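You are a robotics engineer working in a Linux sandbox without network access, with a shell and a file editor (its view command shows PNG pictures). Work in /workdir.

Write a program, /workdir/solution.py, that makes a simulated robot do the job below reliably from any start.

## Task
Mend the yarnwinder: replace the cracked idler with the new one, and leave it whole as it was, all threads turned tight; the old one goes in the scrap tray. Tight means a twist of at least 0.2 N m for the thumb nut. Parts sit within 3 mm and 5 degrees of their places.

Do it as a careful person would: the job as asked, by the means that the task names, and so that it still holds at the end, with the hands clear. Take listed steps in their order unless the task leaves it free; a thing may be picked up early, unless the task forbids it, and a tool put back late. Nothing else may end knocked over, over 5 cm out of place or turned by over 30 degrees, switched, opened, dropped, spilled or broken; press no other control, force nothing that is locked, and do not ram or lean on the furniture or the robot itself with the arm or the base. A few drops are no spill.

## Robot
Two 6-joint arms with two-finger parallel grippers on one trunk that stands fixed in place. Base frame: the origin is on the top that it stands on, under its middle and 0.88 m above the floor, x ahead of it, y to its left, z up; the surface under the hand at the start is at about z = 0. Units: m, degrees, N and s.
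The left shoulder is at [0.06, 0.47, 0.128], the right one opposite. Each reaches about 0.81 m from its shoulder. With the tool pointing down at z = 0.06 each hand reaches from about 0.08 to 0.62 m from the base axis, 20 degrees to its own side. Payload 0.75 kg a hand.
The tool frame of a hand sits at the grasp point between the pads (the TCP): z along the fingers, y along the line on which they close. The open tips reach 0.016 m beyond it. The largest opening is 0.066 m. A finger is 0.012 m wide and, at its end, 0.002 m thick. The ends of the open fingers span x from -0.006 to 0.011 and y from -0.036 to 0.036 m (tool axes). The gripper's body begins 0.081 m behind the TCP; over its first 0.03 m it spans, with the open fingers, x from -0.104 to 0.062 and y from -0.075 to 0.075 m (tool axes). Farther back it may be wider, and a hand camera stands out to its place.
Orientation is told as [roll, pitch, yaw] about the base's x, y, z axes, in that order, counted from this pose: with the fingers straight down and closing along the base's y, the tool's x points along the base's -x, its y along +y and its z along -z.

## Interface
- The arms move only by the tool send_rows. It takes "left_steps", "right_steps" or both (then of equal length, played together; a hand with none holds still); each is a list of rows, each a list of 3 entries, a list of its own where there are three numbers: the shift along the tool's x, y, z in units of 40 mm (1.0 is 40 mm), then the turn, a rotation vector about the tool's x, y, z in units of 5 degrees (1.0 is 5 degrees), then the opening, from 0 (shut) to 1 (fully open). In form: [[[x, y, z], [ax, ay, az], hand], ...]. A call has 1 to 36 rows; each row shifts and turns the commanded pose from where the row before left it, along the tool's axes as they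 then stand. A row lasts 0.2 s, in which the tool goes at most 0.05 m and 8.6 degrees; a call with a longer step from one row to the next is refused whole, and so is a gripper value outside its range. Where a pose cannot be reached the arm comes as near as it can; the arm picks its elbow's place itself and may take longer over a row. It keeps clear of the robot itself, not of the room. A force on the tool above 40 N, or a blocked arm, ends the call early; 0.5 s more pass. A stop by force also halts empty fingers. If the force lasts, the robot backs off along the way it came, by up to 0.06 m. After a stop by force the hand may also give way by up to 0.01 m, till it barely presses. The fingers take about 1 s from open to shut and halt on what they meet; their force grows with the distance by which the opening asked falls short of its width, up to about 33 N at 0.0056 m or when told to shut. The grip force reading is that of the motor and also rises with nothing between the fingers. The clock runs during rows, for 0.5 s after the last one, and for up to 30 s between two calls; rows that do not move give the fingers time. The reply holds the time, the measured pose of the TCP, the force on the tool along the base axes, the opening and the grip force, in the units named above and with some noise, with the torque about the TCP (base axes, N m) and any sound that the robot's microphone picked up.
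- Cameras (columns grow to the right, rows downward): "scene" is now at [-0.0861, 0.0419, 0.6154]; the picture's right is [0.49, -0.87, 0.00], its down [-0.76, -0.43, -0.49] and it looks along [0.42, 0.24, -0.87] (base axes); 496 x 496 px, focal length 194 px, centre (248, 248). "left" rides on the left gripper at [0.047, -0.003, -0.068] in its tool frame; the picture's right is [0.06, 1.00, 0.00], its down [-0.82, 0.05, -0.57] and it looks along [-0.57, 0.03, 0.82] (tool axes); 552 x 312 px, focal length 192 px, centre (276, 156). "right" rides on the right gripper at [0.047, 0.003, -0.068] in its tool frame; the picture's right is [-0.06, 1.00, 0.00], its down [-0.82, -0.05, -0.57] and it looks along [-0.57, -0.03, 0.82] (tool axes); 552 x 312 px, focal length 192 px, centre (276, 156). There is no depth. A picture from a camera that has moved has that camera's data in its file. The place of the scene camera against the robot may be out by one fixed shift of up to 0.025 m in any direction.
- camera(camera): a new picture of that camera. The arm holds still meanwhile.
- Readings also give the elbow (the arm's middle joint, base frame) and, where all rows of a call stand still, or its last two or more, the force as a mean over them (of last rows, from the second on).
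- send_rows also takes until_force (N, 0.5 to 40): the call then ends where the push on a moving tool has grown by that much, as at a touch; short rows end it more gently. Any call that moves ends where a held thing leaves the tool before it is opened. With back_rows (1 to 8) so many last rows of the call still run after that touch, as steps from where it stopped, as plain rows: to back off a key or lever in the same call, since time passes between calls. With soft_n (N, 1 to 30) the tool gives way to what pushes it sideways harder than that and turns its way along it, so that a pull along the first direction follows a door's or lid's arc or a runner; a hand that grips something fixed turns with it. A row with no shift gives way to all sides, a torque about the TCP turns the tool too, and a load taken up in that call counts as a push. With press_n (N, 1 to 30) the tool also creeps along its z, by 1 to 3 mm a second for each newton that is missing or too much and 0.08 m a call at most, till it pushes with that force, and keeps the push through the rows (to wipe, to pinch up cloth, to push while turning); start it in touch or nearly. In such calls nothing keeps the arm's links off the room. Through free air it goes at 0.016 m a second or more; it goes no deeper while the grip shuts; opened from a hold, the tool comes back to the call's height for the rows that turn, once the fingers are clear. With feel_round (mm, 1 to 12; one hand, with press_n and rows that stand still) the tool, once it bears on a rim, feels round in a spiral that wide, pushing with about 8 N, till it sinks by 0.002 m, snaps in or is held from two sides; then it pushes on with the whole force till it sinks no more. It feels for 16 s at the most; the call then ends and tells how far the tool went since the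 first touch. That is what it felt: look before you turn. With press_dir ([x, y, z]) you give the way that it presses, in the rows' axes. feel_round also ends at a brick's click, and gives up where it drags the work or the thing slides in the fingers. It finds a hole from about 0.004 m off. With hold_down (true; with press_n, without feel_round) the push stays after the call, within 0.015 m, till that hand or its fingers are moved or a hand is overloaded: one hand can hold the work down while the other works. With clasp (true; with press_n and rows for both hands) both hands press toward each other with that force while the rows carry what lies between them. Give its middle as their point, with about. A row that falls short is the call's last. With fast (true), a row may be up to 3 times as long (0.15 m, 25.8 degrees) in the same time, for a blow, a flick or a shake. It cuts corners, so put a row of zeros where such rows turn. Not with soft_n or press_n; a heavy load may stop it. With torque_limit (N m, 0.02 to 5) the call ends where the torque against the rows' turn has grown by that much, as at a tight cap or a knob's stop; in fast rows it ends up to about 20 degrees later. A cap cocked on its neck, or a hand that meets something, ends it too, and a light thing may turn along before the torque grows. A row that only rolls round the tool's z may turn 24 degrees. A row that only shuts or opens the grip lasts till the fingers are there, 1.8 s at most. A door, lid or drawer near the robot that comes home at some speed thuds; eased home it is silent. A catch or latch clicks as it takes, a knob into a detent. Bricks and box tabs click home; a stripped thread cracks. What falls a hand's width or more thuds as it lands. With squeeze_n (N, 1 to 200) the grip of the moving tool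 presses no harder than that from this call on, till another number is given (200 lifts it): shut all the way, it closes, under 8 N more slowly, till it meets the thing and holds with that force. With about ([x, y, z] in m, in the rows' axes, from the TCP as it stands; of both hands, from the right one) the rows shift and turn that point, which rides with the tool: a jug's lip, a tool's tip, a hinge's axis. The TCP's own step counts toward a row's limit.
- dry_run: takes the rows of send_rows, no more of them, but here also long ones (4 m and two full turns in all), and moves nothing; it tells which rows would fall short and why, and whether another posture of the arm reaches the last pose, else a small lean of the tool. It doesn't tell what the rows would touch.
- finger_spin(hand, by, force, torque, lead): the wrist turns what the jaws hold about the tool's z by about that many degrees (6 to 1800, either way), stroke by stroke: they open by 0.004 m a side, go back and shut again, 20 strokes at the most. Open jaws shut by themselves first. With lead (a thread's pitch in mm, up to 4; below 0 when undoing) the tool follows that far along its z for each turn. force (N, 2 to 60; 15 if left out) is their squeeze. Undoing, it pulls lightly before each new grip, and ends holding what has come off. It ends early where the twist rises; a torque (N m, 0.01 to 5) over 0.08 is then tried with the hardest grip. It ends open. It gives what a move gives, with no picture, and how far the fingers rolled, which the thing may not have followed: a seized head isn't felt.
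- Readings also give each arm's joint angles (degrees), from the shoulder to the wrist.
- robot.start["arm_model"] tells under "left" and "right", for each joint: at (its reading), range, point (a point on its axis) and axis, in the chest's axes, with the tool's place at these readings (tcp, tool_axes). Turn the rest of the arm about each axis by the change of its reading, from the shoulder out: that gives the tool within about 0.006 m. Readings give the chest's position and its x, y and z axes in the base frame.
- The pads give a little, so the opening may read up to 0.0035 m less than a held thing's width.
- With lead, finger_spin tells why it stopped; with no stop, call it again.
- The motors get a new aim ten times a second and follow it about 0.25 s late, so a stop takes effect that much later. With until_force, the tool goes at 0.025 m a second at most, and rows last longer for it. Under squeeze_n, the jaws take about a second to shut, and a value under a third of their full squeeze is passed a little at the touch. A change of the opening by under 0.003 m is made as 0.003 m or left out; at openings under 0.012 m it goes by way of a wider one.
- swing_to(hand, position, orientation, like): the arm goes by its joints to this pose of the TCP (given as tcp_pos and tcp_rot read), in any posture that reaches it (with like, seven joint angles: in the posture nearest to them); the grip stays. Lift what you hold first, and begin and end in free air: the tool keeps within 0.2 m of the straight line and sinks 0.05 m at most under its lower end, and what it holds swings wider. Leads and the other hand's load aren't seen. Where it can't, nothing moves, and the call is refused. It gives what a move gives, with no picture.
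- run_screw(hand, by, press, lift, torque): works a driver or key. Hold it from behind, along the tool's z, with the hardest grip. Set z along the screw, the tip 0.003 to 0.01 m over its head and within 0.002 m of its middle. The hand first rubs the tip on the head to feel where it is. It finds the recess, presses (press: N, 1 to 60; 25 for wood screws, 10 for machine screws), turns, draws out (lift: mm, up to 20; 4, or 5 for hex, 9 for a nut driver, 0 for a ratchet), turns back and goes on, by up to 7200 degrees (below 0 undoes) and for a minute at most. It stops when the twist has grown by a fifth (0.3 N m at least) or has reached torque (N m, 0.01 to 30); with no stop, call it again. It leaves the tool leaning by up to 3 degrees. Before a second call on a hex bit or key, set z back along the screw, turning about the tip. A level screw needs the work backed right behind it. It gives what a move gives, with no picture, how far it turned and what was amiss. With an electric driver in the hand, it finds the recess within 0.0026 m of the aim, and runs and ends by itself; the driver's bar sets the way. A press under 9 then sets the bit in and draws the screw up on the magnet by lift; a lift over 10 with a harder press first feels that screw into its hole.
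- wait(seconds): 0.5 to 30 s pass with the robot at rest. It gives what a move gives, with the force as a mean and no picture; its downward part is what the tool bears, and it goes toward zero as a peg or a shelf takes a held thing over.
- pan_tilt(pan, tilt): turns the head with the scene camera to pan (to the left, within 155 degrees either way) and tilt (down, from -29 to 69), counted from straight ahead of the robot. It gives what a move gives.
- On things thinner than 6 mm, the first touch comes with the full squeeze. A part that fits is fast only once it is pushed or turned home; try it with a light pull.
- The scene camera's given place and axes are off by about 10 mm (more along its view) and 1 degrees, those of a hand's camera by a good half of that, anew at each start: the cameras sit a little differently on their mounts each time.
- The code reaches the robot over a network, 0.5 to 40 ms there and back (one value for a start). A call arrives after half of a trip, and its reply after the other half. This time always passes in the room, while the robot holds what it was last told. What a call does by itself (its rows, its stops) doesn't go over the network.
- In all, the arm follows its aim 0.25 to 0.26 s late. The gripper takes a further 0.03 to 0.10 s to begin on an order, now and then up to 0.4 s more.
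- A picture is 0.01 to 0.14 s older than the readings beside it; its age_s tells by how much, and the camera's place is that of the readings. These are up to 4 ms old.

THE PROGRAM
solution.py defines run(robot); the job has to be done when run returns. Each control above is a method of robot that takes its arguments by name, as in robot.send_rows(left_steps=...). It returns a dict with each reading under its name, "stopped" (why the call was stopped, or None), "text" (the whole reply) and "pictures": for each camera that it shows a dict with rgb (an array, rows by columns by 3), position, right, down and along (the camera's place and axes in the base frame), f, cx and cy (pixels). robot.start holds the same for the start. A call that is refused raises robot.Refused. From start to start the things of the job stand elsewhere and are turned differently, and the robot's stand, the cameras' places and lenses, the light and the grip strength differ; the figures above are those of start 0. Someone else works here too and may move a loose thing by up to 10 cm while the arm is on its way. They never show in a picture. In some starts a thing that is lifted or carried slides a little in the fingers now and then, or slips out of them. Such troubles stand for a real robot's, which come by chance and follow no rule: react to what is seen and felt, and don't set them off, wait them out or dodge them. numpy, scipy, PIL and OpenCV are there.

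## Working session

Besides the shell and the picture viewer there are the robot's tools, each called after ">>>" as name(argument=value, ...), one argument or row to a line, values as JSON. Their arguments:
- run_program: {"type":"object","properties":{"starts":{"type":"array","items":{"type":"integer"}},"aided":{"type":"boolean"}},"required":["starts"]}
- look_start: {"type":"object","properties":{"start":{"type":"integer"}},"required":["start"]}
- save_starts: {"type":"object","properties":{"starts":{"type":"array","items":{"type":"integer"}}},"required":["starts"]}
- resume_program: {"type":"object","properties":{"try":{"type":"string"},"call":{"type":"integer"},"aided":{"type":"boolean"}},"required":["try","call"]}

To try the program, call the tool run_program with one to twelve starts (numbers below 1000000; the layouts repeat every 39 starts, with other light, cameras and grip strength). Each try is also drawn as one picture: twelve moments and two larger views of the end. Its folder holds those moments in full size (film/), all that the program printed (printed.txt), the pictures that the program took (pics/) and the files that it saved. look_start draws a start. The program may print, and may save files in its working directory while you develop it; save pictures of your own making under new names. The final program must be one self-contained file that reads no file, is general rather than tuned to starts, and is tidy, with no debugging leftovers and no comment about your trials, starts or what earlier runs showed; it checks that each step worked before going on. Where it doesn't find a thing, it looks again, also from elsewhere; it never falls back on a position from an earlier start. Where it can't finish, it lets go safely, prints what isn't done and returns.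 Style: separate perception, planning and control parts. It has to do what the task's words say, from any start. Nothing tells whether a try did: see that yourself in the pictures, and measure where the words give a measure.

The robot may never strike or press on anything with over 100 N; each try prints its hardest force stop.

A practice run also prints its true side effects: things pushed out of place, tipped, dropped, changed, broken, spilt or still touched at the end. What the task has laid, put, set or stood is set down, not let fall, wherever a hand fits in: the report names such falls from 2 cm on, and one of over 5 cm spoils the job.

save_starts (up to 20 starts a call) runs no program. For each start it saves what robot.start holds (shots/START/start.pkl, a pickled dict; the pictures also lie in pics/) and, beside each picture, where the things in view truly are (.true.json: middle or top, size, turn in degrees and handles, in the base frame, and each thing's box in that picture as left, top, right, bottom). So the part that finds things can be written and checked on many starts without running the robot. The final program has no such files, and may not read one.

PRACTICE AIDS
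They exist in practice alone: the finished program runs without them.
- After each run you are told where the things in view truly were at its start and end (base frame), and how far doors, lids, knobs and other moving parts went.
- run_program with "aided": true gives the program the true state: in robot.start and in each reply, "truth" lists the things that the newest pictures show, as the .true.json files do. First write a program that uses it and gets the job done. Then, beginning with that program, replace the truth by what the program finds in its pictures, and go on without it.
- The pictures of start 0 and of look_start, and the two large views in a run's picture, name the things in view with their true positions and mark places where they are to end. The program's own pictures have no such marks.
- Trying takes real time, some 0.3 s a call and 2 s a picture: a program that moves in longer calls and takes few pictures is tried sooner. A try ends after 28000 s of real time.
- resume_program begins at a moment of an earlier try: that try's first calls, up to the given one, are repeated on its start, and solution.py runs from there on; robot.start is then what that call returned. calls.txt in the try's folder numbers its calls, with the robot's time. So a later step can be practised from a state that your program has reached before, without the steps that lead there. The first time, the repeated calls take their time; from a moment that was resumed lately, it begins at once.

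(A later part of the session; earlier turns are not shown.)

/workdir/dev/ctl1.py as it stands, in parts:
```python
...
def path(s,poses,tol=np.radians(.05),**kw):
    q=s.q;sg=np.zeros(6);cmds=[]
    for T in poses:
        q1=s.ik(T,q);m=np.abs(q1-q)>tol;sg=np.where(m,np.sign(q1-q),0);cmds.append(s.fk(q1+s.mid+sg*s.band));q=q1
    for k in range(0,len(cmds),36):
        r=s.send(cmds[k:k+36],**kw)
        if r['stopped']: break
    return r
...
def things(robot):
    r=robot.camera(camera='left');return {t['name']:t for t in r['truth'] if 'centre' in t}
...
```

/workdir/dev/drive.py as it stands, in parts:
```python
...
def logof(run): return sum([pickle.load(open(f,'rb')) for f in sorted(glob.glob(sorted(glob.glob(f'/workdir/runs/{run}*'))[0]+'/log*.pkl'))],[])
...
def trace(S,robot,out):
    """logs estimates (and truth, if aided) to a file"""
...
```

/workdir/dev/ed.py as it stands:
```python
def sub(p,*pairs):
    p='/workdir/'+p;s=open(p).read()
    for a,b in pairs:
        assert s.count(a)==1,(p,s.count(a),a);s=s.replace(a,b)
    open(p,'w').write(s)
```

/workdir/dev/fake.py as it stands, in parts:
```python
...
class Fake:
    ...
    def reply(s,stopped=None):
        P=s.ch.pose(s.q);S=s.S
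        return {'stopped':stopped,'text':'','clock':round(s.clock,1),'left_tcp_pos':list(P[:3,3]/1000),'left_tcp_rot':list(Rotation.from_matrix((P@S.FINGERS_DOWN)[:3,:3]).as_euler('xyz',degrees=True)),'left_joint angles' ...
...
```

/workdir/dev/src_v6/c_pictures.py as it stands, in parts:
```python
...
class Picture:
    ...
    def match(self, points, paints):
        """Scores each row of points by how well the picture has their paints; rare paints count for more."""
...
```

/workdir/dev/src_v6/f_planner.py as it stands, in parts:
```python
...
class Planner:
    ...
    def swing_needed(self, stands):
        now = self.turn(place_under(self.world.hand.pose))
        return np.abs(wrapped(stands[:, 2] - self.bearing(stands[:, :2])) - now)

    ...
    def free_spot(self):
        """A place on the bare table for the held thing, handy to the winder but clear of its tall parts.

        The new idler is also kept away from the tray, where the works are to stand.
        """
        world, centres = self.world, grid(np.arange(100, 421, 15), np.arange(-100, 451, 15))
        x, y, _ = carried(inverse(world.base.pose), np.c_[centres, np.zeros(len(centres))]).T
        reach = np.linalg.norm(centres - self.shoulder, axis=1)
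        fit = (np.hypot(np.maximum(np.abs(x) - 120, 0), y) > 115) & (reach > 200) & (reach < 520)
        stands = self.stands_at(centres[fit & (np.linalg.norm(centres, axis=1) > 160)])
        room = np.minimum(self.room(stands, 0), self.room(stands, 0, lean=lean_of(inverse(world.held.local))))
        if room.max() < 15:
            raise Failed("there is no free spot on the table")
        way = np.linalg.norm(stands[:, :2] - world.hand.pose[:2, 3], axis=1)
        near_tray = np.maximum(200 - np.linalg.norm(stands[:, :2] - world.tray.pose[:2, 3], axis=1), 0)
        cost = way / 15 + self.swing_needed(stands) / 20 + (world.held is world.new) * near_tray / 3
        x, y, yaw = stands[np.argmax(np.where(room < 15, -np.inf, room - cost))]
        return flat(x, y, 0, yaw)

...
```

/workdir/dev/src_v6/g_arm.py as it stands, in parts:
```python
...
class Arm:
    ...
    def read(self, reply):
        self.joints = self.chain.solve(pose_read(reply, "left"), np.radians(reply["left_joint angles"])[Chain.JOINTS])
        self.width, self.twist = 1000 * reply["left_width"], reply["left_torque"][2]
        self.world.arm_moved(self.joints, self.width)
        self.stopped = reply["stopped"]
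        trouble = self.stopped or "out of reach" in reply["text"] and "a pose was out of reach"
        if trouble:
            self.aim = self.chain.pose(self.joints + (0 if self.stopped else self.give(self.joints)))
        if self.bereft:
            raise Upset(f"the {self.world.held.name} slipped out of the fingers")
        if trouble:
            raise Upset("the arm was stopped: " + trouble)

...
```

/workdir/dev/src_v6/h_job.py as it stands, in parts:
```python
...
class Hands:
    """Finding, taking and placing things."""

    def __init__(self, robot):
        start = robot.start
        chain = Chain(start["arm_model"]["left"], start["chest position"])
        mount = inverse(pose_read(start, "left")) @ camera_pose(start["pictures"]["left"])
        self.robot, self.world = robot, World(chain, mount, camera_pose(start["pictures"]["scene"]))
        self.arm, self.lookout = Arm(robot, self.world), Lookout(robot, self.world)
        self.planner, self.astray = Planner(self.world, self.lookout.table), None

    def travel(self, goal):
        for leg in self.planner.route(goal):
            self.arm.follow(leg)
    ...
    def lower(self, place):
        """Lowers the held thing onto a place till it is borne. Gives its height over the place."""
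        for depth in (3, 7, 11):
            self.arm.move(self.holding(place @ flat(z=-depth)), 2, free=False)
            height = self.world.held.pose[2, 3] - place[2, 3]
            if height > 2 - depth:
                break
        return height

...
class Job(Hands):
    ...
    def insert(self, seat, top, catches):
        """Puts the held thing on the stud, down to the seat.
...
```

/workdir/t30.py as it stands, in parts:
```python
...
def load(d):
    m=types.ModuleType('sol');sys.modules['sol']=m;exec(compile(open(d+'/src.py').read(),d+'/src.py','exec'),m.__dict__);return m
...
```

```bash
cd /workdir && cat dev/drive.py && head -80 runs/049_start390/trace.txt && ls -d runs/04[5-9]* runs/05[0-4]* | tr '\n' ' '
```

```text
"""dev harness: builds sol.py from src/, records calls, replays logs"""
import sys,glob,pickle,os,numpy as np
np.set_printoptions(precision=2,suppress=True,linewidth=200)
def source(): return ''.join(open(f).read() for f in sorted(glob.glob('/workdir/src/*.py')))
def module():
    import types
    m=types.ModuleType('sol');sys.modules['sol']=m;src=source();path=f'/tmp/sol_{os.getpid()}.py';open(path,'w').write(src);exec(compile(src,path,'exec'),m.__dict__);m.tilt_of=lambda p:np.degrees(np.arccos(np.clip(p[2,2],-1,1)));return m
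class Rec:
    def __init__(s,robot): s.r=robot; s.start=robot.start; s.Refused=robot.Refused; s.log=[('start',{},robot.start)]
    def __getattr__(s,n):
        f=getattr(s.r,n)
        def g(**kw):
            r=f(**kw); s.log.append((n,kw,r)); return r
        return g
    def save(s):
        for k in range(0,len(s.log),120): pickle.dump(s.log[k:k+120],open('log.pkl' if k==0 else f'log_{k:04d}.pkl','wb'))
def wrap(main):
    def run(robot):
        robot=Rec(robot)
        try: main(robot)
        finally: robot.save()
    return run
def logof(run): return sum([pickle.load(open(f,'rb')) for f in sorted(glob.glob(sorted(glob.glob(f'/workdir/runs/{run}*'))[0]+'/log*.pkl'))],[])
def truth(r): return {t['name']:t for t in r.get('truth') or [] if 'centre' in t}
def overlay(S,w,pic,scale=2):
    import cv2
    im=cv2.resize(np.clip(255*pic.light**(1/2.2),0,255).astype(np.uint8)[:,:,::-1],None,fx=scale,fy=scale,interpolation=cv2.INTER_CUBIC)
    things,bodies=w.scene(pic.camera);idx,P,n,pa,_=S.visible_edges(pic,bodies,range(len(things)));uv=pic.pixels(P)
    off,wt=pic.find_edges(uv,n,pa,np.full(len(uv),2.5))
    for u,o,k,nn in zip(uv,off,wt,n):
        a=((u+.5)*scale).astype(int);cv2.circle(im,(int(a[0]),int(a[1])),1,(255,0,255) if k<=.2 else (0,255,255) if abs(o)<.6 else (0,0,255),-1)
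    return np.ascontiguousarray(im[::-1,::-1]) if pic.camera is w.camera else im
def sheet(ims,cols,out='/workdir/v/a.png'):
    import cv2
    h=max(i.shape[0] for i in ims);wd=max(i.shape[1] for i in ims);ims=[cv2.copyMakeBorder(i,0,h-i.shape[0],0,wd-i.shape[1],0) for i in ims]
    while len(ims)%cols: ims.append(ims[0]*0)
    cv2.imwrite(out,np.vstack([np.hstack(ims[r:r+cols]) for r in range(0,len(ims),cols)]))
def assemble(S,w,W):
    w.put(w.base,None,W,S.spread(30,0.1,0.05,10));w.put(w.cover,w.base,np.eye(4),S.spread(.3,.1,.1,.3))
    w.put(w.crank,w.cover,S.flat(S.DRIVE_X),S.spread(.4,.2,.5,2));w.put(w.cone,w.cover,S.flat(S.SPINDLE_X),S.spread(.4,.2,.5))
    w.put(w.nut,w.base,S.flat(z=55),S.spread(.1,.2));w.put(w.old,w.base,S.flat(z=27),S.spread(.1))
def tpose(S,t,dx=0): return S.flat(*np.array(t['centre'][:2])*1000,0,t['yaw'])@S.flat(dx)

# ---- tracing of the job, checkpoints, replay
import time,io,copy
def tsum(robot):
    t={}
    for n,a,r in robot.log[-3:]: t.update(truth(r))
    return ' '.join(f"{k.split()[0][:3]}{k.split()[-1][:3]}{(1000*np.array(x['centre'])).round().astype(int).tolist()}y{x['yaw']:.0f}t{x['tilt']}".replace(', ',',') for k,x in t.items() if k in('yarnwinder base','new idler','wheel cover','thumb nut','winder crank','winding cone','cracked idler','scrap tray'))
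def fumble(S,robot,P,rng,chance):
    """practice only: opens the fingers in mid-carry, to exercise the recovery"""
    send=S.Arm.send;st=dict(held=None,left=None,done=set(),step=None)
    ps=S.Job.persist
    def persist(self,step): st['step']=step.__name__;return ps(self,step)
    S.Job.persist=persist
    def h(self,aims,openings=None):
        t=self.world.held
        if t is not st['held']:
            st['held']=t;st['left']=None
            if t and st['step'] not in st['done'] and rng.random()<chance.get(st['step'],0):
                st['left']=int(rng.integers(3,8) if t.name=='cover' else rng.integers(3,10) if rng.random()<.55 else rng.integers(10,28))
            if t: st['done'].add(st['step'])
        if st['left'] is None or openings: return send(self,aims,openings)
        if len(aims)<=st['left']: st['left']-=len(aims);return send(self,aims)
        n=st['left'];st['left']=None;aims=list(aims[:n+2]);o=min(1,(t.grip.width+12)/66)
        send(self,aims+[aims[-1]]*2,[0]*n+[o]*(len(aims)-n+2));where=t.pose[:3,3].round(),t.seen_from(self.world.base)[:3,3].round()
        try: send(self,[aims[-1]]*5,[0]*5)
        finally: P('FUMBLE',t.name,*where,tsum(robot))
    S.Arm.send=h
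def trace(S,robot,out):
    """logs estimates (and truth, if aided) to a file"""
    f=open(out,'w',buffering=1);T0=time.time()
    def P(*a): print(f'[{len(robot.log)-1}]',*a,file=f)
    def hook(cls,name,after):
        g=getattr(cls,name)
        def h(self,*a,**k):
            r=g(self,*a,**k);after(self,r,*a,**k);return r
        setattr(cls,name,h)
    v=lambda T:np.r_[T[:3,3],S.yaw_of(T),S.tilt_of(T)].round(1)
    cf=S.Lookout.confirm
    def confirm(self,pic,thing,slack,*least):
        w=self.world;b=thing.seen_from(w.hand);ag=[];A=w.agreement
        w.agreement=lambda *a:(ag.append(A(*a)),ag[-1])[1]
        try: r=cf(self,pic,thing,slack,*least)
        finally: del w.agreement
        d=S.step_between(b,thing.seen_from(w.hand));tcp=S.inverse(thing.pose)@w.hand.pose@S.FINGERS_DOWN
        P('  look',thing.name,'OK' if r else 'NO',' '.join(f'{t.name[:3]}{t.edges_found}/{t.edges_sought}' for t in w.parts(thing)+[w.hand]),'ag',np.round(ag,2),'d',(d*[1,1,1,57,57,57]).round(1)[[0,1,2,5]],'tcp',v(tcp),
          *([f'nut {w.nut.local[2,3]:.2f}'] if w.nut.parent is thing else []),*([f'crank {S.yaw_of(w.crank.local):.1f}'] if w.crank.rides_on(thing) else []))
        if S.KEEP is not None: S.KEEP.append((len(robot.log)-1,overlay(S,w,pic,1.4)))
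        return r
    S.Lookout.confirm=confirm;S.KEEP=None
    def ml(self,r,pic):
        w=self.world;t=w.held;P('  load',t.name,' '.join(f'{t.name[:3]}{t.edges_found}/{t.edges_sought}' for t in w.parts(t)),v(S.FINGERS_DOWN@t.local),'w',round(w.width,1))
    hook(S.Lookout,'measure_load',ml)
    def fo(self,r,poses,free=True):
        if not free:
            w=self.world;P('  push miss',self.miss(poses[-1])[:3].round(1),'held z',round(w.held.pose[2,3],1) if w.held else '')
    hook(S.Arm,'follow',fo)
    hook(S.Arm,'settle',lambda self,r,goal,within=.7:P('  settle',(self.miss(goal)*[1,1,1,57,57,57]).round(1),'droop',np.degrees(self.droop).round(1)))
    hook(S.Arm,'roll',lambda self,r,c,angles,o=None:len(angles) in (3,8) and P('  roll',angles[-1],'twist',self.twist,'lag',np.degrees(self.lag[5]).round(2),'w',round(self.width,1)))
    hook(S.Planner,'route',lambda self,r,goal:P('  route to',v(goal@S.FINGERS_DOWN),'z',*[round(p[2,3]) for p in sum(r,[])[::6]],'rows',*map(len,r)))
    hook(S.Hands,'face',lambda self,r,t:t.period==1 and t.parent is None and P('  face',t.name,*np.round(self.planner.approach(t)),'at',t.pose[:3,3].round()))
    ps=S.Job.persist
    def persist(self,step):
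        P('STEP',step.__name__,'clock',robot.log[-1][2].get('clock'),'real',round(time.time()-T0),tsum(robot))
        ck=dict(world=self.world,table=self.lookout.table,arm={k:x for k,x in self.arm.__dict__.items() if k not in('robot',)},job={k:x for k,x in self.__dict__.items() if k not in('robot','world','arm','lookout','planner')})
        pickle.dump(ck,open(f'ck_{step.__name__}_{len(robot.log)-1}.pkl','wb'))
        return ps(self,step)
    S.Job.persist=persist
    S.print=lambda *a:(P('PRINT',*a,tsum(robot)),print(f'[{len(robot.log)-1}]',*a))
    return P
def restore(S,robot,path):
    ck=pickle.load(open(path,'rb'));j=S.Job.__new__(S.Job);j.__dict__.update(ck['job']);j.robot=robot;j.world=ck['world']
    j.arm=S.Arm.__new__(S.Arm);j.arm.__dict__.update(ck['arm']);j.arm.robot=robot
    j.lookout=S.Lookout(robot,j.world);j.lookout.table=ck['table'];j.planner=S.Planner(j.world,j.lookout.table);return j
class Replay:
    class End(BaseException): pass
    class Refused(Exception): pass
    def __init__(s,log): s.all=log;s.start=log[0][2];s.k=0
    def __getattr__(s,n):
        def g(**kw):
            s.k+=1
            if s.k>=len(s.all) or s.all[s.k][0]!=n: raise s.End(f'replay ends at {s.k} ({n})')
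            return s.all[s.k][2]
        return g
[0] STEP survey clock 0.0 real 0 yarbas[306,93,59]y-69t0 newidl[215,280,8]y-80t0 whecov[300,108,51]y-69t0 thunut[302,103,62]y-69t0 wincra[274,176,87]y-69t1 wincon[319,60,99]y-69t0 craidl[302,103,35]y-69t0 scrtra[348,327,14]y-82t0
[1]   route to [290.5 167.  271.  -69.    0. ] z 271 rows 1
[3]   route to [290.5 167.  271.  -69.    0. ] z 271 rows 1
[5]   look base NO bas2/122 cov0/77 cra0/33 con7/40 nut0/13 old0/0 han140/159 ag [] d [0. 0. 0. 0.] tcp [-59.8   0.2 268.4  -0.    0.4] nut 55.00 crank 0.0
[5]   look base OK bas90/121 cov73/73 cra43/47 con32/38 nut17/17 old0/0 han140/159 ag [0.74] d [ 3.5 -3.9  7.8 -0.1] tcp [-65.9  19.4 265.1   0.2   3.9] nut 54.99 crank -0.0
[7]   look base OK bas67/87 cov70/70 cra40/41 con34/38 nut21/22 old0/0 han126/157 ag [0.84] d [ 0.3 -0.2 -0.7  0. ] tcp [-39.5   0.5 211.6  39.6   1.5] nut 54.99 crank 0.0
[9]   look base OK bas73/86 cov68/68 cra34/36 con33/39 nut19/19 old0/0 han138/157 ag [0.79] d [ 0.4 -0.4  0.1 -0.1] tcp [-37.6   0.5 214.7 -39.5   0.4] nut 54.99 crank -0.0
[11]   look base OK bas83/122 cov70/70 cra33/34 con33/38 nut18/18 old0/0 han144/159 ag [0.75] d [0.  0.  0.3 0.1] tcp [-110.7   -0.6  250.7   -0.3    0.8] nut 54.99 crank 0.0
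[11]   route to [341.4 364.3 271.  -48.    0. ] z 261 271 271 rows 2 14
[14]   look tray NO tra18/60 han136/147 ag [] d [0. 0. 0. 0.] tcp [  22.3   17.7  268.  -141.     0.4]
[14]   look tray OK tra40/50 han136/147 ag [0.69] d [-2.5  1.3 -0.2 -2.1] tcp [  37.4   -7.1  268.2 -145.     0.4]
[14]   route to [193.9 301.3 271.  -23.2   0. ] z 271 271 271 rows 16
[16]   look new idler OK new77/77 han132/152 ag [0.72] d [-13.6  -9.    0.1  -0.3] tcp [-14.1  22.2 272.7 -23.1   0.5]
[16] STEP make_new_idler_handy clock None real 127 yarbas[306,93,59]y-69t0 newidl[215,280,8]y-80t0 whecov[300,108,51]y-69t0 thunut[302,103,62]y-69t0 wincra[274,176,87]y-69t1 wincon[319,60,99]y-69t0 craidl[302,103,35]y-69t0 scrtra[348,327,14]y-82t0
[16] STEP remove_nut clock None real 127 yarbas[306,93,59]y-69t0 newidl[215,280,8]y-80t0 whecov[300,108,51]y-69t0 thunut[302,103,62]y-69t0 wincra[274,176,87]y-69t1 wincon[319,60,99]y-69t0 craidl[302,103,35]y-69t0 scrtra[348,327,14]y-82t0
[16]   route to [294.6 102.6 176.  -70.1   0. ] z 273 273 273 240 176 rows 16 9
[19]   look base OK bas77/97 cov65/66 cra1/4 con38/45 nut27/27 old0/0 han141/159 ag [0.8] d [ 0.1  0.3 -0.4 -0.1] tcp [  0.6  -1.1 174.1   0.    0.5] nut 54.99 crank 0.0
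[20]   route to [294.7 102.8 101.  -70.2   0. ] z 160 rows 6
[22]   look base OK bas73/90 cov74/77 cra0/0 con41/58 nut57/61 old0/0 han142/151 ag [0.69] d [ 0.3 -0.4 -0.4  0. ] tcp [-0.1 -0.4 97.6 -0.   0.7] nut 54.98 crank 0.0
[26]   settle [-0.7 -0.8 -0.1  0.  -0.2 -0. ] droop [ 0.  -1.2 -0.3  0.   0.   0. ]
[28]   look base OK bas83/94 cov74/74 cra0/0 con36/45 nut74/75 old0/0 han146/153 ag [0.66] d [ 0.2 -0.  -0.1 -0. ] tcp [-0.9 -1.  75.8 -0.2  0. ] nut 55.01 crank 0.0
[31]   settle [ 0.1 -0.5 -0.2 -0.   0.1 -0. ] droop [ 0.  -1.2 -0.5  0.   0.1  0. ]
[33]   roll -20 twist -0.11 lag 0.55 w 26.4
[34]   roll -20 twist -0.11 lag 0.64 w 26.8
[35]   roll -20 twist -0.03 lag 0.23 w 26.8
[36]   roll -20 twist -0.02 lag 0.45 w 26.2
[37]   roll -20 twist -0.17 lag 0.34 w 26.8
[38]   roll -20 twist -0.03 lag 0.53 w 26.8
[39]   roll -20 twist 0.04 lag 0.33 w 26.2
[40]   roll -20 twist -0.12 lag 0.73 w 26.8
[41]   roll -20 twist -0.06 lag 0.23 w 26.8
[42]   roll -20 twist -0.04 lag 0.34 w 26.2
[44]   look base OK bas80/92 cov76/77 cra0/0 con33/44 nut73/73 old0/0 han142/152 ag [0.67] d [-0.  -0.3  0.1 -0.1] tcp [ 1.1  0.2 77.8  0.7  0.2] nut 56.21 crank -0.0
[46]   settle [-0.5  0.2  0.  -0.2 -0.1  0.2] droop [ 0.  -1.2 -0.5  0.   0.1  0.1]
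[48]   roll -20 twist -0.15 lag 0.54 w 26.8
[49]   roll -20 twist -0.05 lag 0.14 w 26.6
[50]   roll -20 twist -0.07 lag 0.63 w 26.2
[51]   roll -20 twist -0.01 lag 0.34 w 27.0
[52]   roll -20 twist -0.08 lag 0.34 w 26.2
[53]   roll -20 twist -0.07 lag 0.85 w 26.6
[54]   roll -20 twist 0.01 lag 0.25 w 26.8
[55]   roll -20 twist -0.07 lag 0.45 w 26.2
[56]   roll -20 twist -0.03 lag -0.16 w 26.8
[57]   roll -20 twist -0.05 lag 0.34 w 26.8
[59]   look base OK bas79/91 cov74/74 cra0/0 con35/48 nut75/77 old0/0 han143/153 ag [0.66] d [ 0.1  0.3  0.2 -0. ] tcp [ 2.2 -0.3 79.   0.3  0.6] nut 57.68 crank -0.0
[64]   settle [ 0.9 -1.   0.2  0.   0.2  0. ] droop [ 0.  -1.2 -0.5  0.   0.1  0. ]
[66]   roll -20 twist -0.13 lag 0.71 w 26.0
[67]   roll -20 twist -0.14 lag 0.63 w 26.8
[68]   roll -20 twist -0.07 lag 0.41 w 26.8
[69]   roll -20 twist -0.13 lag 0.62 w 26.0
[70]   roll -20 twist -0.1 lag 0.7 w 26.8
[71]   roll -20 twist -0.02 lag 0.28 w 26.8
[72]   roll -20 twist -0.13 lag 0.5 w 26.0
[73]   roll -20 twist -0.03 lag 0.59 w 26.8
[74]   roll -20 twist -0.13 lag 0.51 w 26.8
[75]   roll -20 twist -0.05 lag 0.42 w 26.0
[77]   look base OK bas79/94 cov77/77 cra0/0 con36/47 nut76/76 old0/0 han143/153 ag [0.68] d [-0.1 -0.3 -0.   0. ] tcp [-0.2 -0.8 80.5  0.8  0. ] nut 58.98 crank -0.0
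[78]   settle [-0.6 -0.2  0.2  0.1 -0.1  0.1] droop [ 0.  -1.2 -0.5  0.   0.1  0.1]
[80]   roll -20 twist -0.09 lag 0.55 w 26.8
[81]   roll -20 twist -0.01 lag 0.33 w 26.8
[82]   roll -20 twist -0.11 lag 0.33 w 26.8
[83]   roll -20 twist -0.05 lag 0.25 w 26.2
[84]   roll -20 twist -0.08 lag 0.04 w 26.8
[85]   roll -20 twist -0.06 lag 0.65 w 26.8
[86]   roll -20 twist -0.14 lag 0.62 w 26.2
[87]   roll -20 twist -0.02 lag 0.42 w 26.8
[88]   roll -20 twist -0.06 lag -0.08 w 26.8
[89]   roll -20 twist -0.1 lag 0.63 w 26.2
[91]   look base OK bas78/90 cov76/76 cra0/0 con36/51 nut77/79 old0/0 han141/152 ag [0.67] d [0.2 0.1 0.  0.1] tcp [ 2.2 -0.  81.9  0.4  0.5] nut 60.42 crank -0.0
[92]   settle [ 0.3 -0.3  0.3  0.1  0.1 -0.1] droop [ 0.  -1.2 -0.5  0.   0.   0. ]
[94]   roll -20 twist -0.13 lag 0.48 w 26.8
[95]   roll -20 twist -0.09 lag 0.26 w 26.8
[96]   roll -20 twist -0.08 lag 0.36 w 26.2
[97]   roll -20 twist -0.05 lag 0.04 w 26.8
[98]   roll -20 twist -0.12 lag 0.34 w 26.8
[99]   roll -20 twist -0.01 lag 0.22 w 26.2
[100]   roll -20 twist -0.09 lag 0.35 w 26.8
[101]   roll -20 twist 0.0 lag 0.25 w 26.8
[102]   roll -20 twist -0.01 lag 0.13 w 26.2
[103]   roll -20 twist -0.04 lag 0.44 w 26.8
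runs/045_start102 runs/045_start160 runs/045_start175 runs/045_start200 runs/045_start201 runs/045_start202 runs/045_start203 runs/045_start204 runs/045_start205 runs/045_start206 runs/045_start207 runs/045_start208 runs/046_start365 runs/046_start366 runs/046_start367 runs/046_start368 runs/046_start369 runs/046_start370 runs/046_start371 runs/046_start372 runs/046_start373 runs/046_start374 runs/046_start375 runs/046_start376 runs/047_start207 runs/047_start368 runs/047_start371 runs/047_start374 runs/048_start111 runs/048_start207 runs/048_start374 runs/049_start390 runs/049_start391 runs/049_start392 runs/049_start393 runs/049_start416 runs/049_start417 runs/049_start418 runs/049_start419 runs/049_start420 runs/049_start422 runs/049_start424 runs/049_start425 runs/050_start111 runs/050_start160 runs/050_start207 runs/050_start208 runs/050_start374 runs/050_start391 runs/050_start392 runs/050_start418 runs/050_start422 runs/050_start424 runs/050_start64 runs/050_start70 runs/051_start70 runs/052_start70 runs/053_start70 runs/054_start70 
```

```bash
cd /workdir && cat dev/fake.py
```

```text
"""kinematic stand-in for the robot, to test the program's logic offline"""
from drive import *
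import json,cv2
from scipy.spatial.transform import Rotation
class Fake:
    class Refused(Exception): pass
    def __init__(s,S,k,events=None):
        s.S=S;s.start=st=pickle.load(open(f'/workdir/shots/{k}/start.pkl','rb'));s.events=events or (lambda s:None);s.n=0
        t={x['name']:x for x in json.load(open(f'/workdir/shots/{k}/pics/000_scene.true.json'))['things'] if 'centre' in x}
        s.ch=S.Chain(st['arm_model']['left'],st['chest position']);s.w=w=S.World(s.ch,S.inverse(S.pose_read(st,'left'))@S.camera_pose(st['pictures']['left']),S.camera_pose(st['pictures']['scene']))
        s.q=s.ch.solve(S.pose_read(st,'left'),np.radians(st['left_joint angles'])[S.Chain.JOINTS]);s.width=65.9;w.arm_moved(s.q,s.width);s.aim=s.ch.pose(s.q)
        sg=(S.Picture(st['pictures']['left'],w.camera),s.width);S.Lookout(None,w).find_fingers(sg,sg);s.rng=np.random.default_rng(k)
        w.bias=np.radians(s.rng.normal(size=6)*[.5,.5,.5,2,2,2]);w.sag*=0
        assemble(S,w,tpose(S,t['wheel cover'],5.5));w.put(w.tray,None,tpose(S,t['scrap tray']),S.spread());w.put(w.new,None,tpose(S,t['new idler']),S.spread())
        s.turning=None;s.twist=0;s.tight=0;s.clock=0;s.lost=False
    def reply(s,stopped=None):
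        P=s.ch.pose(s.q);S=s.S
        return {'stopped':stopped,'text':'','clock':round(s.clock,1),'left_tcp_pos':list(P[:3,3]/1000),'left_tcp_rot':list(Rotation.from_matrix((P@S.FINGERS_DOWN)[:3,:3]).as_euler('xyz',degrees=True)),'left_joint angles':list(np.insert(np.degrees(s.q),2,0)),'left_width':s.width/1000,'left_torque':[0,0,s.twist]}
    def support(s,t):
        S,w=s.S,s.w;b=t.seen_from(w.base);y=t.seen_from(w.tray);r=np.linalg.norm(b[:2,3])
        if r<12:
            seat,top={'nut':(62.3,66.5),'cover':(0,20.5)}.get(t.name,(27,66.5))
            return (w.base,seat) if r<1.3 or b[2,3]<top-1 else (None,top)
        if t is w.cover: return None,-1.5
        if w.cover.parent is w.base and -100<b[0,3]<90 and abs(b[1,3])<26: return None,55
        if -108<b[0,3]<130 and abs(b[1,3])<47: return None,24
        return (w.tray,4) if (np.abs(y[:2,3])<(25,12)).all() else (None,0)
    def row(s,o):
        S,w=s.S,s.w;tool,tw=s.ch.forward(s.q);give=np.radians([0,-1,-.3,0,0,0])+w.laden*4.4/137e3*tw.T@(0,0,1,tool[1,3],-tool[0,3],0)
        a=s.ch.solve(s.aim,s.q)-give;F=S.Arm.FRICTION;q=np.clip(s.q,a-F,a+F);old=w.hand.pose;t=w.held
        if t:
            z=s.support(t)[1];w.arm_moved(q,s.width);d=z-t.pose[2,3]
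            if d>0: q=s.ch.solve(S.flat(z=d)@s.ch.pose(q),q)
        s.q=q;w.arm_moved(q,s.width);s.twist=.02;s.clock+=.2
        if s.turning is not None:
            d=S.wrapped(S.yaw_of(S.place_under(w.hand.pose))-S.yaw_of(S.place_under(old)));up=w.hand.pose[2,3]-s.z0
            if s.turning is w.crank: w.crank.local=w.crank.local@S.flat(yaw=d)
            else:
                z=w.nut.local[2,3]+d/360*1.25*.95-s.tight;s.tight=max(0,55-z);w.nut.local=S.flat(z=np.clip(z,55,62.3));s.twist=.1+s.tight/1.25*360*.015
                if up>2:
                    if z>62.25: w.nut.local=S.flat(z=62.3+up);w.attach(w.nut,w.hand,S.spread());s.turning=None
                    else: s.q=s.ch.solve(S.flat(z=2-up)@s.ch.pose(q),q);w.arm_moved(s.q,s.width)
        if o>0:
            if t:
                p,z=s.support(t);fall=t.pose[2,3]-z
                if fall>2: print('   FAKE: fall',t.name,round(fall,1))
                P=S.flat(z=z)@S.levelled(t.pose);w.put(t,p,S.flat(z=z) if p is w.base else P if p is None else S.inverse(p.pose)@P,S.spread())
            s.turning=None;s.width=65.9*o
        elif not t and s.turning is None:
            s.width=0
            for t in (w.nut,w.cover,w.old,w.new,w.crank):
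                m=S.step_between(S.above(t.pose,t.grip.z,t.grip.x),w.hand.pose)
                if np.abs(m[:3]).max()<8:
                    s.width=t.grip.width;s.z0=w.hand.pose[2,3]
                    if t is w.crank or t is w.nut and t.parent is w.base: s.turning=t
                    else:
                        if t.period==1 and t.parent is None: t.local=S.flat(*t.pose[:3,3],S.yaw_of(S.place_under(w.hand.pose)))
                        w.attach(t,w.hand,S.spread())
                    break
        w.arm_moved(s.q,s.width)
    def send_rows(s,left_steps):
        s.n+=1;s.events(s)
        assert len(left_steps)<=36
        for sh,tu,o in left_steps:
            sh,tu=np.array(sh)*40,np.array(tu)*5
            if np.linalg.norm(sh)>50 or np.linalg.norm(tu)>(24 if np.abs(np.r_[sh,tu[:2]]).max()<1e-6 else 8.6): raise s.Refused(f'step {sh} {tu}')
            s.aim=s.S.nudged(s.aim,np.r_[sh,np.radians(tu)]);s.row(o)
        assert abs(s.q[5])<np.radians(170)
        return s.reply()
    def swing_to(s,hand,position,orientation,like=None):
        if hand=='left': s.aim=s.S.pose_read({'left_tcp_rot':orientation,'left_tcp_pos':position},'left');s.row(1)
        return s.reply()
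    def camera(s,camera):
        S,w=s.S,s.w;shot=dict(s.start['pictures']['left']);H,W=shot['rgb'].shape[:2];px=S.grid(np.arange(W),np.arange(H))
        rays=np.c_[(px+.5-[shot['cx'],shot['cy']])/shot['f'],np.ones(len(px))];pa=S.cast(w.scene(w.camera)[1],rays)[1]
        im=np.array(list(S.PAINTS.values()),np.float32)[pa].reshape(H,W,3);im=cv2.GaussianBlur(im**2.2,(0,0),.7)**(1/2.2)
        shot['rgb']=np.clip(im+s.rng.normal(size=im.shape)*1.5,0,255).astype(np.uint8);return {'stopped':None,'pictures':{'left':shot}}
    def result(s):
        w=s.w;return ' '.join(f"{t.name}:{t.parent.name if t.parent else '-'}{t.local[2,3]:.0f}" for t in (w.nut,w.cover,w.old,w.new))+f' tight {s.tight/1.25*360*.015:.2f} crank {s.S.yaw_of(w.crank.local):.1f}'
```

```bash
cd /workdir && cat > t25.py <<'EOF'
import sys; sys.path.insert(0,'dev')
from drive import *
import re
# forces while a held thing is lowered
out=[]
for d in sorted(glob.glob('runs/04[5-9]_*')+glob.glob('runs/050_*')):
    if not os.path.exists(d+'/trace.txt'): continue
    try: L=logof(os.path.basename(d)+'/')
    except Exception as e: print(d,e);continue
    T=open(d+'/trace.txt').read().split('\n');step=None;seq=[]
    for i,l in enumerate(T):
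        m=re.match(r'\[(\d+)\] STEP (\w+)',l)
        if m: step=m[2]
        m=re.match(r'\[(\d+)\]\s+push miss \[(.*)\] held z ([-\d.]+)',l)
        if m and float(m[3])<7.5 and step in('make_new_idler_handy','remove_nut','remove_old_idler','scrap_old_idler','park_works') and abs(float(m[2].split()[2]))<12 and not 'load' in T[i+1]:
            seq.append((int(m[1]),float(m[3]),float(m[2].split()[2])))
        elif seq:
            k=seq[0][0];p=np.array(L[k][2]['left_tcp_pos']);F=[L[j][2]['left_ft_force'] for j in [k-1]+[s[0] for s in seq]]
            out.append((round(1000*np.hypot(p[0]-.06,p[1]-.47)),d[5:],step[:12],[s[1] for s in seq],[f[2] for f in F],[round(float(np.linalg.norm(f))) for f in F]));seq=[]
pickle.dump(out,open('/tmp/lower.pkl','wb'))
out.sort()
print(len(out))
for o in out:
    if o[0]<300 or max(o[5])>22: print(*o)
EOF
OMP_NUM_THREADS=1 python3 t25.py | cut -c1-150
```

```text
Traceback (most recent call last):
  File "/workdir/t25.py", line 18, in <module>
    k=seq[0][0];p=np.array(L[k][2]['left_tcp_pos']);F=[L[j][2]['left_ft_force'] for j in [k-1]+[s[0] for s in seq]]
                           ~^^^
IndexError: list index out of range
```

```bash
cd /workdir && sed -i 's/^            k=seq\[0\]\[0\];p=/            if seq[-1][0]>=len(L): seq=[];continue\n            k=seq[0][0];p=/' t25.py && OMP_NUM_THREADS=1 python3 t25.py | cut -c1-150
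```

```text
0
```

```bash
cd /workdir && sed -i "s#try: L=logof(os.path.basename(d)+'/')#try: L=sum([pickle.load(open(f,'rb')) for f in sorted(glob.glob(d+'/log*.pkl'))],[])#" t25.py && OMP_NUM_THREADS=1 python3 t25.py | cut -c1-150
```

```text
180
196 050_start70 remove_old_i [0.3] [8.1, 24.7] [8, 26]
200 050_start160 remove_old_i [-0.4] [6.4, 25.3] [7, 25]
210 048_start111 make_new_idl [0.8] [6.4, 24.2] [7, 25]
210 050_start111 make_new_idl [-0.2] [6.6, 24.7] [7, 25]
213 050_start418 make_new_idl [-0.3] [7.7, 24.4] [8, 25]
214 045_start160 remove_old_i [-0.6] [7.1, 25.9] [8, 26]
214 048_start207 make_new_idl [0.1] [6.9, 28.2] [7, 29]
217 050_start208 make_new_idl [-0.5] [6.4, 23.9] [7, 24]
220 047_start368 scrap_old_id [-0.1] [8.1, 34.6] [9, 37]
229 047_start368 remove_old_i [-0.0] [8.0, 18.3] [9, 19]
250 049_start416 remove_old_i [-0.2] [6.6, 18.8] [7, 19]
251 050_start111 park_works [-2.2] [4.5, 9.9] [5, 10]
262 045_start204 remove_old_i [0.1] [7.2, 16.5] [7, 19]
266 048_start111 park_works [-2.2] [-4.3, 13.9] [14, 14]
268 049_start393 remove_old_i [0.1] [6.8, 20.5] [8, 21]
269 048_start111 scrap_old_id [5.8] [7.4, 25.2] [8, 25]
271 050_start111 scrap_old_id [5.6] [6.4, 21.5] [7, 22]
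276 050_start392 make_new_idl [1.1] [6.5, 25.8] [7, 26]
280 047_start371 scrap_old_id [0.5] [7.3, 24.6] [7, 27]
281 047_start368 park_works [-1.5] [3.9, 11.8] [5, 12]
285 049_start425 remove_old_i [0.7] [7.2, 18.9] [8, 19]
286 047_start371 remove_old_i [0.1] [6.7, 22.4] [7, 23]
286 048_start111 remove_nut [0.1] [6.9, 19.2] [7, 20]
288 050_start111 remove_nut [-0.1] [7.4, 20.5] [8, 21]
289 050_start64 park_works [-1.4] [3.4, 12.1] [4, 13]
291 047_start368 scrap_old_id [5.4] [7.7, 20.1] [8, 20]
292 045_start200 park_works [-1.2] [3.3, 16.6] [4, 17]
294 045_start203 park_works [-1.5] [-6.2, 12.0] [14, 12]
298 045_start202 remove_old_i [0.1] [6.4, 17.3] [7, 18]
322 045_start201 scrap_old_id [5.4] [5.6, 22.6] [6, 23]
348 050_start70 scrap_old_id [6.0] [5.5, 21.8] [6, 23]
364 049_start422 remove_nut [5.8] [18.0, 30.8] [18, 32]
453 049_start422 remove_nut [7.4] [15.1, 28.2] [16, 28]
510 045_start102 remove_old_i [0.5] [5.0, 2.8] [5, 23]
```

```bash
cd /workdir && for d in runs/0[3-5]*; do if [ -f $d/printed.txt ]; then n=$(grep -c "slipped" $d/printed.txt); if [ $n -gt 0 ]; then f=$(grep -c FUMBLE $d/trace.txt 2>/dev/null); echo "$d fumble=$f :: $(grep -o 'the [a-z ]* slipped' $d/printed.txt | tr '\n' ';') :: $(tail -1 $d/printed.txt | cut -c1-110)"; fi; fi; done; echo; for d in runs/0[3-5]*; do [ -f $d/printed.txt ] && tail -1 $d/printed.txt | grep -c "mended" ; done | sort | uniq -c; ls runs | cut -c1-3 | uniq -c | tr '\n' ' '
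```

```text
runs/033_start11 fumble=0 :: the nut slipped; :: [115] Stopped, because the nut was not found. Not done: remove nut, park works, remove old idler, fit new idle
runs/033_start4 fumble=0 :: the nut slipped; :: [379] The yarnwinder is mended.
runs/034_start1 fumble=1 :: the new idler slipped; :: [421] The yarnwinder is mended.
runs/034_start14 fumble=2 :: the nut slipped;the old idler slipped; :: [226] Stopped, because it went wrong again and again. Not done: fit new idler, refit works, set crank, refit n
runs/034_start16 fumble=1 :: the nut slipped; :: [414] The yarnwinder is mended.
runs/034_start17 fumble=2 :: the nut slipped;the old idler slipped; :: [467] The yarnwinder is mended.
runs/034_start18 fumble=2 :: the nut slipped;the new idler slipped; :: [388] The yarnwinder is mended.
runs/034_start19 fumble=2 :: the cover slipped;the nut slipped; :: [383] The yarnwinder is mended.
runs/034_start20 fumble=2 :: the new idler slipped; :: [428] The yarnwinder is mended.
runs/034_start21 fumble=2 :: the nut slipped;the old idler slipped; :: [185] Stopped, because the old idler was not found. Not done: remove old idler, fit new idler, refit works, se
runs/034_start22 fumble=4 :: the old idler slipped;the cover slipped;the old idler slipped; :: [528] The yarnwinder is mended.
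runs/034_start23 fumble=3 :: the nut slipped;the cover slipped;the new idler slipped; :: [456] The yarnwinder is mended.
runs/034_start5 fumble=1 :: the old idler slipped; :: [400] The yarnwinder is mended.
runs/034_start9 fumble=2 :: the nut slipped;the new idler slipped; :: [482] The yarnwinder is mended.
runs/044_start72 fumble=0 :: the nut slipped; :: [517] The yarnwinder is mended.
runs/045_start160 fumble=0 :: the nut slipped; :: [515] The yarnwinder is mended.
runs/045_start175 fumble=0 :: the cover slipped; :: [524] The yarnwinder is mended.
runs/046_start367 fumble= :: the nut slipped; :: The yarnwinder is mended.
runs/046_start369 fumble= :: the cover slipped; :: The yarnwinder is mended.
runs/046_start375 fumble= :: the nut slipped; :: The yarnwinder is mended.
runs/047_start207 fumble=0 :: the cover slipped; :: [172] Stopped, because the cover was not found. Not done: park works, remove old idler, fit new idler, refit w
runs/049_start420 fumble=0 :: the nut slipped; :: [593] The yarnwinder is mended.
runs/050_start160 fumble=0 :: the cover slipped; :: [611] The yarnwinder is mended.
runs/050_start391 fumble=0 :: the cover slipped; :: [526] The yarnwinder is mended.
runs/055_start523 fumble= :: the cover slipped; :: The yarnwinder is mended.

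     34 0
     99 1
      1 002       1 004       1 005       1 006       1 007       1 008       1 009       1 010       1 011       1 012       1 013       1 014       1 015       1 016       1 017       1 018       1 019       1 020       1 021       1 022       1 023       1 024       1 025       1 026       8 027       1 028       1 029       1 030      12 031       1 032      12 033      12 034       1 035       1 036      12 037       3 038       1 043       6 044      12 045      12 046       4 047       3 048      12 049      12 050       1 051       1 052       1 053       1 054      12 055 
```

```bash
cd /workdir && cat runs/047_start207/printed.txt && grep -n -A28 "STEP park_works" runs/047_start207/trace.txt | cut -c1-330 && tail -3 runs/047_start207/trace.txt | cut -c1-400; ls runs/047_start207/pics | tail -30 | tr '\n' ' '
```

```text
[153] Beginning anew, because the cover slipped out of the fingers.
[172] Stopped, because the cover was not found. Not done: park works, remove old idler, fit new idler, refit works, set crank, refit nut, scrap old idler, set crank
111:[138] STEP park_works clock None real 1735 yarbas[171,91,59]y-111t0 newidl[243,298,8]y-80t0 whecov[177,106,51]y-111t0 thunut[294,38,7]y150t0 wincra[203,173,87]y-111t1 wincon[158,57,99]y-111t0 craidl[175,100,35]y-111t0 scrtra[351,269,14]y-166t0
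112-[138]   route to [ 180.   108.4  161.4 -111.4    0. ] z 52 118 161 161 rows 11 11
113-[141]   look base OK bas98/107 cov77/78 cra14/14 con43/46 old0/0 han144/163 ag [0.83] d [-0.3  0.2  0.4 -0. ] tcp [-11.1  -0.6 162.   -0.    0.3] crank 0.1
114-[142]   route to [ 179.9  109.    86.4 -111.4    0. ] z 151 86 rows 7
115-[144]   look base OK bas121/138 cov108/111 cra18/18 con42/48 old0/0 han151/161 ag [0.75] d [ 0.3  0.1 -0.6  0. ] tcp [-12.4   0.1  88.3   0.1   0. ] crank 0.1
116-[145]   settle [-0.   0.1 -1.  -0.1 -0.3  0.1] droop [ 0.  -0.9 -0.5  0.   0.1  0. ]
117-[147]   look base OK bas140/142 cov121/124 cra20/20 con30/36 old0/0 han148/153 ag [0.67] d [0.2 0.1 0.1 0.1] tcp [-12.4  -0.4  61.8  -0.2   0.3] crank 0.1
118-[147]   settle [-0.1 -0.4 -0.4 -0.1 -0.3  0.1] droop [ 0.  -0.8 -0.6  0.   0.1  0. ]
119-[150]   push miss [-0.7  1.   0.1] held z 10.8
120-[151]   load cover cov111/111 cra21/21 con32/39 [ 12.2  -0.3 -61.9   0.    0.5] w 53.2
121-[151]   look base OK bas80/89 old0/0 han148/153 ag [0.66] d [-0.1 -0.   0.1  0. ] tcp [-11.7   0.8  72.5  -0.1   0.4]
122-[151]   route to [ 386.   190.1  270.  -145.6    0.5] z 83 147 147 147 206 rows 7 23
123-[153] PRINT Beginning anew, because the cover slipped out of the fingers. yarbas[171,91,59]y-111t0 newidl[243,298,8]y-80t0 whecov[295,113,27]y-134t90 thunut[303,28,7]y138t0 wincra[370,136,20]y-137t92 wincon[294,42,30]y-135t86 scrtra[351,269,14]y-166t0
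124-[155]   push miss [-0.2  1.  -5.7] held z 
125-[155]   route to [ 301.5  177.8  160.  -126.1    0. ] z 186 160 rows 4 3
126-[158]   look cover NO cov47/100 cra0/50 con3/44 han152/160 ag [] d [0. 0. 0. 0.] tcp [-58.3  -0.4 164.3  -0.3   0.6] crank 0.1
127-[158]   look cover NO cov14/56 cra11/56 con3/43 han149/157 ag [] d [0. 0. 0. 0.] tcp [-64.6 -54.3 164.3   2.7   0.6] crank 0.1
128-[158]   look cover NO cov8/55 cra7/59 con3/44 han150/158 ag [] d [0. 0. 0. 0.] tcp [-65.6 -53.2 164.3   2.8   0.6] crank 0.1
129-[158]   look cover NO cov13/114 cra3/43 con1/44 han151/159 ag [] d [0. 0. 0. 0.] tcp [144.7  26.1 164.3 164.8   0.6] crank 0.1
130-[158]   route to [241.3 173.6 240.  -58.6   0. ] z 175 240 240 240 240 rows 7 20
131-[161]   look cover NO cov20/103 cra0/55 con4/36 han150/154 ag [] d [0. 0. 0. 0.] tcp [-19.7 -46.  242.7  67.5   0.7] crank 0.1
132-[161]   look cover NO cov5/55 cra2/25 con6/47 han151/156 ag [] d [0. 0. 0. 0.] tcp [  5.1 -90.1 242.7  79.5   0.7] crank 0.1
133-[161]   look cover NO cov14/79 cra0/1 con2/27 han155/158 ag [] d [0. 0. 0. 0.] tcp [290.   73.  242.7 103.5   0.7] crank 0.1
134-[161]   look cover NO cov5/75 cra3/10 con4/35 han156/160 ag [] d [0. 0. 0. 0.] tcp [413.4  21.1 242.7 166.5   0.7] crank 0.1
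135-[161]   route to [218.4 121.  240.   11.4   0. ] z 243 243 243 243 rows 22
136-[163]   look cover NO cov40/107 cra1/60 con3/30 han150/157 ag [] d [0. 0. 0. 0.] tcp [ 37.4 -35.  243.5 137.2   0.3] crank 0.1
137-[163]   look cover NO cov2/55 cra6/41 con9/37 han148/156 ag [] d [0. 0. 0. 0.] tcp [ 30.8 -77.8 243.5 146.2   0.3] crank 0.1
138-[163]   look cover NO cov8/115 cra1/34 con8/44 han150/157 ag [] d [0. 0. 0. 0.] tcp [-408.   -21.6  243.5  -21.8    0.3] crank 0.1
139-[163]   look cover NO cov11/75 cra0/24 con2/35 han150/157 ag [] d [0. 0. 0. 0.] tcp [331.8 -21.1 243.5 179.2   0.3] crank 0.1
[172]   look cover NO cov14/80 cra0/7 con6/37 han145/163 ag [] d [0. 0. 0. 0.] tcp [320.4  52.3 241.6 111.8   0.7] crank 0.1
[172] PRINT Stopped, because the cover was not found. Not done: park works, remove old idler, fit new idler, refit works, set crank, refit nut, scrap old idler, set crank yarbas[171,91,59]y-111t0 newidl[243,298,8]y-80t0 whecov[295,113,27]y-134t90 thunut[303,28,7]y138t0 wincra[370,136,20]y-137t92 wincon[294,42,30]y-135t86 craidl[175,100,35]y-86t0 scrtra[351,269,14]y-166t0
[173]   push miss [ 0.2 -0.  -2.1] held z 
155_left.json 155_left.png 160_left.json 160_left.png 164_left.json 164_left.png 170_left.json 170_left.png 173_left.json 173_left.png 177_left.json 177_left.png 180_left.json 180_left.png 184_left.json 184_left.png 192_left.json 192_left.png 195_left.json 195_left.png 198_left.json 198_left.png 201_left.json 201_left.png 204_left.json 204_left.png 206_left.json 206_left.png 209_left.json 209_left.png 
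```

```bash
cd /workdir && python3 - <<'EOF'
import sys; sys.path.insert(0,'dev')
from ed import sub
sub('src/g_arm.py',
('''        self.width, self.twist = 1000 * reply["left_width"], reply["left_torque"][2]
''','''        self.width, self.twist = 1000 * reply["left_width"], reply["left_torque"][2]
        self.support = reply["left_ft_force"][2]
'''))
sub('src/h_job.py',
('''    """Finding, taking and placing things."""

''','''    """Finding, taking and placing things."""

    BORNE = 18              # N upward as read, more than the joints' friction gives

'''),
('''            if height > 2 - depth:
''','''            if height > 2 - depth or self.arm.support > self.BORNE:
'''))
sub('src/f_planner.py',
('''        cost = way / 15 + self.swing_needed(stands) / 20 + (world.held is world.new) * near_tray / 3
''','''        knocks = sum(np.linalg.norm(stands[:, :2] - knock[:2, 3], axis=1) < 40 for knock in self.knocks)
        cost = way / 15 + self.swing_needed(stands) / 20 + (world.held is world.new) * near_tray / 3 + 30 * knocks
'''))
sub('dev/fake.py',("'left_torque':[0,0,s.twist]}","'left_torque':[0,0,s.twist],'left_ft_force':[0,0,0]}"))
EOF
cat src/*.py > solution.py && diff dev/solution_v6.py solution.py; awk 'length>120' solution.py | wc -l; python3 -m pyflakes solution.py 2>&1 | head
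python3 - <<'EOF'
import pickle,numpy as np
out=pickle.load(open('/tmp/lower.pkl','rb'))
print('free-air z force before the push: max',max(o[4][0] for o in out),'98%',np.percentile([o[4][0] for o in out],98))
for o in out:
    if len(o[3])>1 or o[4][0]>10: print(*o)
EOF
(OMP_NUM_THREADS=1 timeout 540 python3 t7.py 130 > /tmp/f130.txt 2>&1 &) ; OMP_NUM_THREADS=1 timeout 540 python3 t7.py 111; sleep 5; cat /tmp/f130.txt
```

```text
1016c1016,1017
<         cost = way / 15 + self.swing_needed(stands) / 20 + (world.held is world.new) * near_tray / 3
---
>         knocks = sum(np.linalg.norm(stands[:, :2] - knock[:2, 3], axis=1) < 40 for knock in self.knocks)
>         cost = way / 15 + self.swing_needed(stands) / 20 + (world.held is world.new) * near_tray / 3 + 30 * knocks
1104a1106
>         self.support = reply["left_ft_force"][2]
1192a1195,1196
>     BORNE = 18              # N upward as read, more than the joints' friction gives
> 
1305c1309
<             if height > 2 - depth:
---
>             if height > 2 - depth or self.arm.support > self.BORNE:
0
python3.13: No module named pyflakes
free-air z force before the push: max 18.0 98% 8.041999999999998
452 047_start374 remove_nut [-1.5, -1.7] [4.6, 12.5, 9.4] [6, 13, 19]
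346 047_start374 park_works [-2.9, -4.2] [4.3, 6.8, 12.5] [5, 8, 13]
343 048_start374 park_works [-2.9, -4.3] [-3.6, 5.6, 11.7] [17, 6, 12]
320 049_start390 park_works [-3.3, -3.7] [3.8, 7.7, 16.5] [5, 8, 17]
453 049_start422 remove_nut [7.4] [15.1, 28.2] [16, 28]
364 049_start422 remove_nut [5.8] [18.0, 30.8] [18, 32]
340 050_start374 park_works [-2.7, -3.9] [-2.0, 7.4, 13.0] [7, 8, 13]
462 050_start374 remove_old_i [-1.2, -1.5] [4.8, 10.5, 17.1] [6, 11, 17]
[472] The nut is tight at a reading of 0.48 N m.
[501] The yarnwinder is mended.
111 nut:base55 cover:base0 old idler:tray4 new idler:base27 tight 0.36 crank 0.0 503 82 52
[454] The nut is tight at a reading of 0.48 N m.
[483] The yarnwinder is mended.
130 nut:base55 cover:base0 old idler:tray4 new idler:base27 tight 0.36 crank 0.0 485 76 54
```

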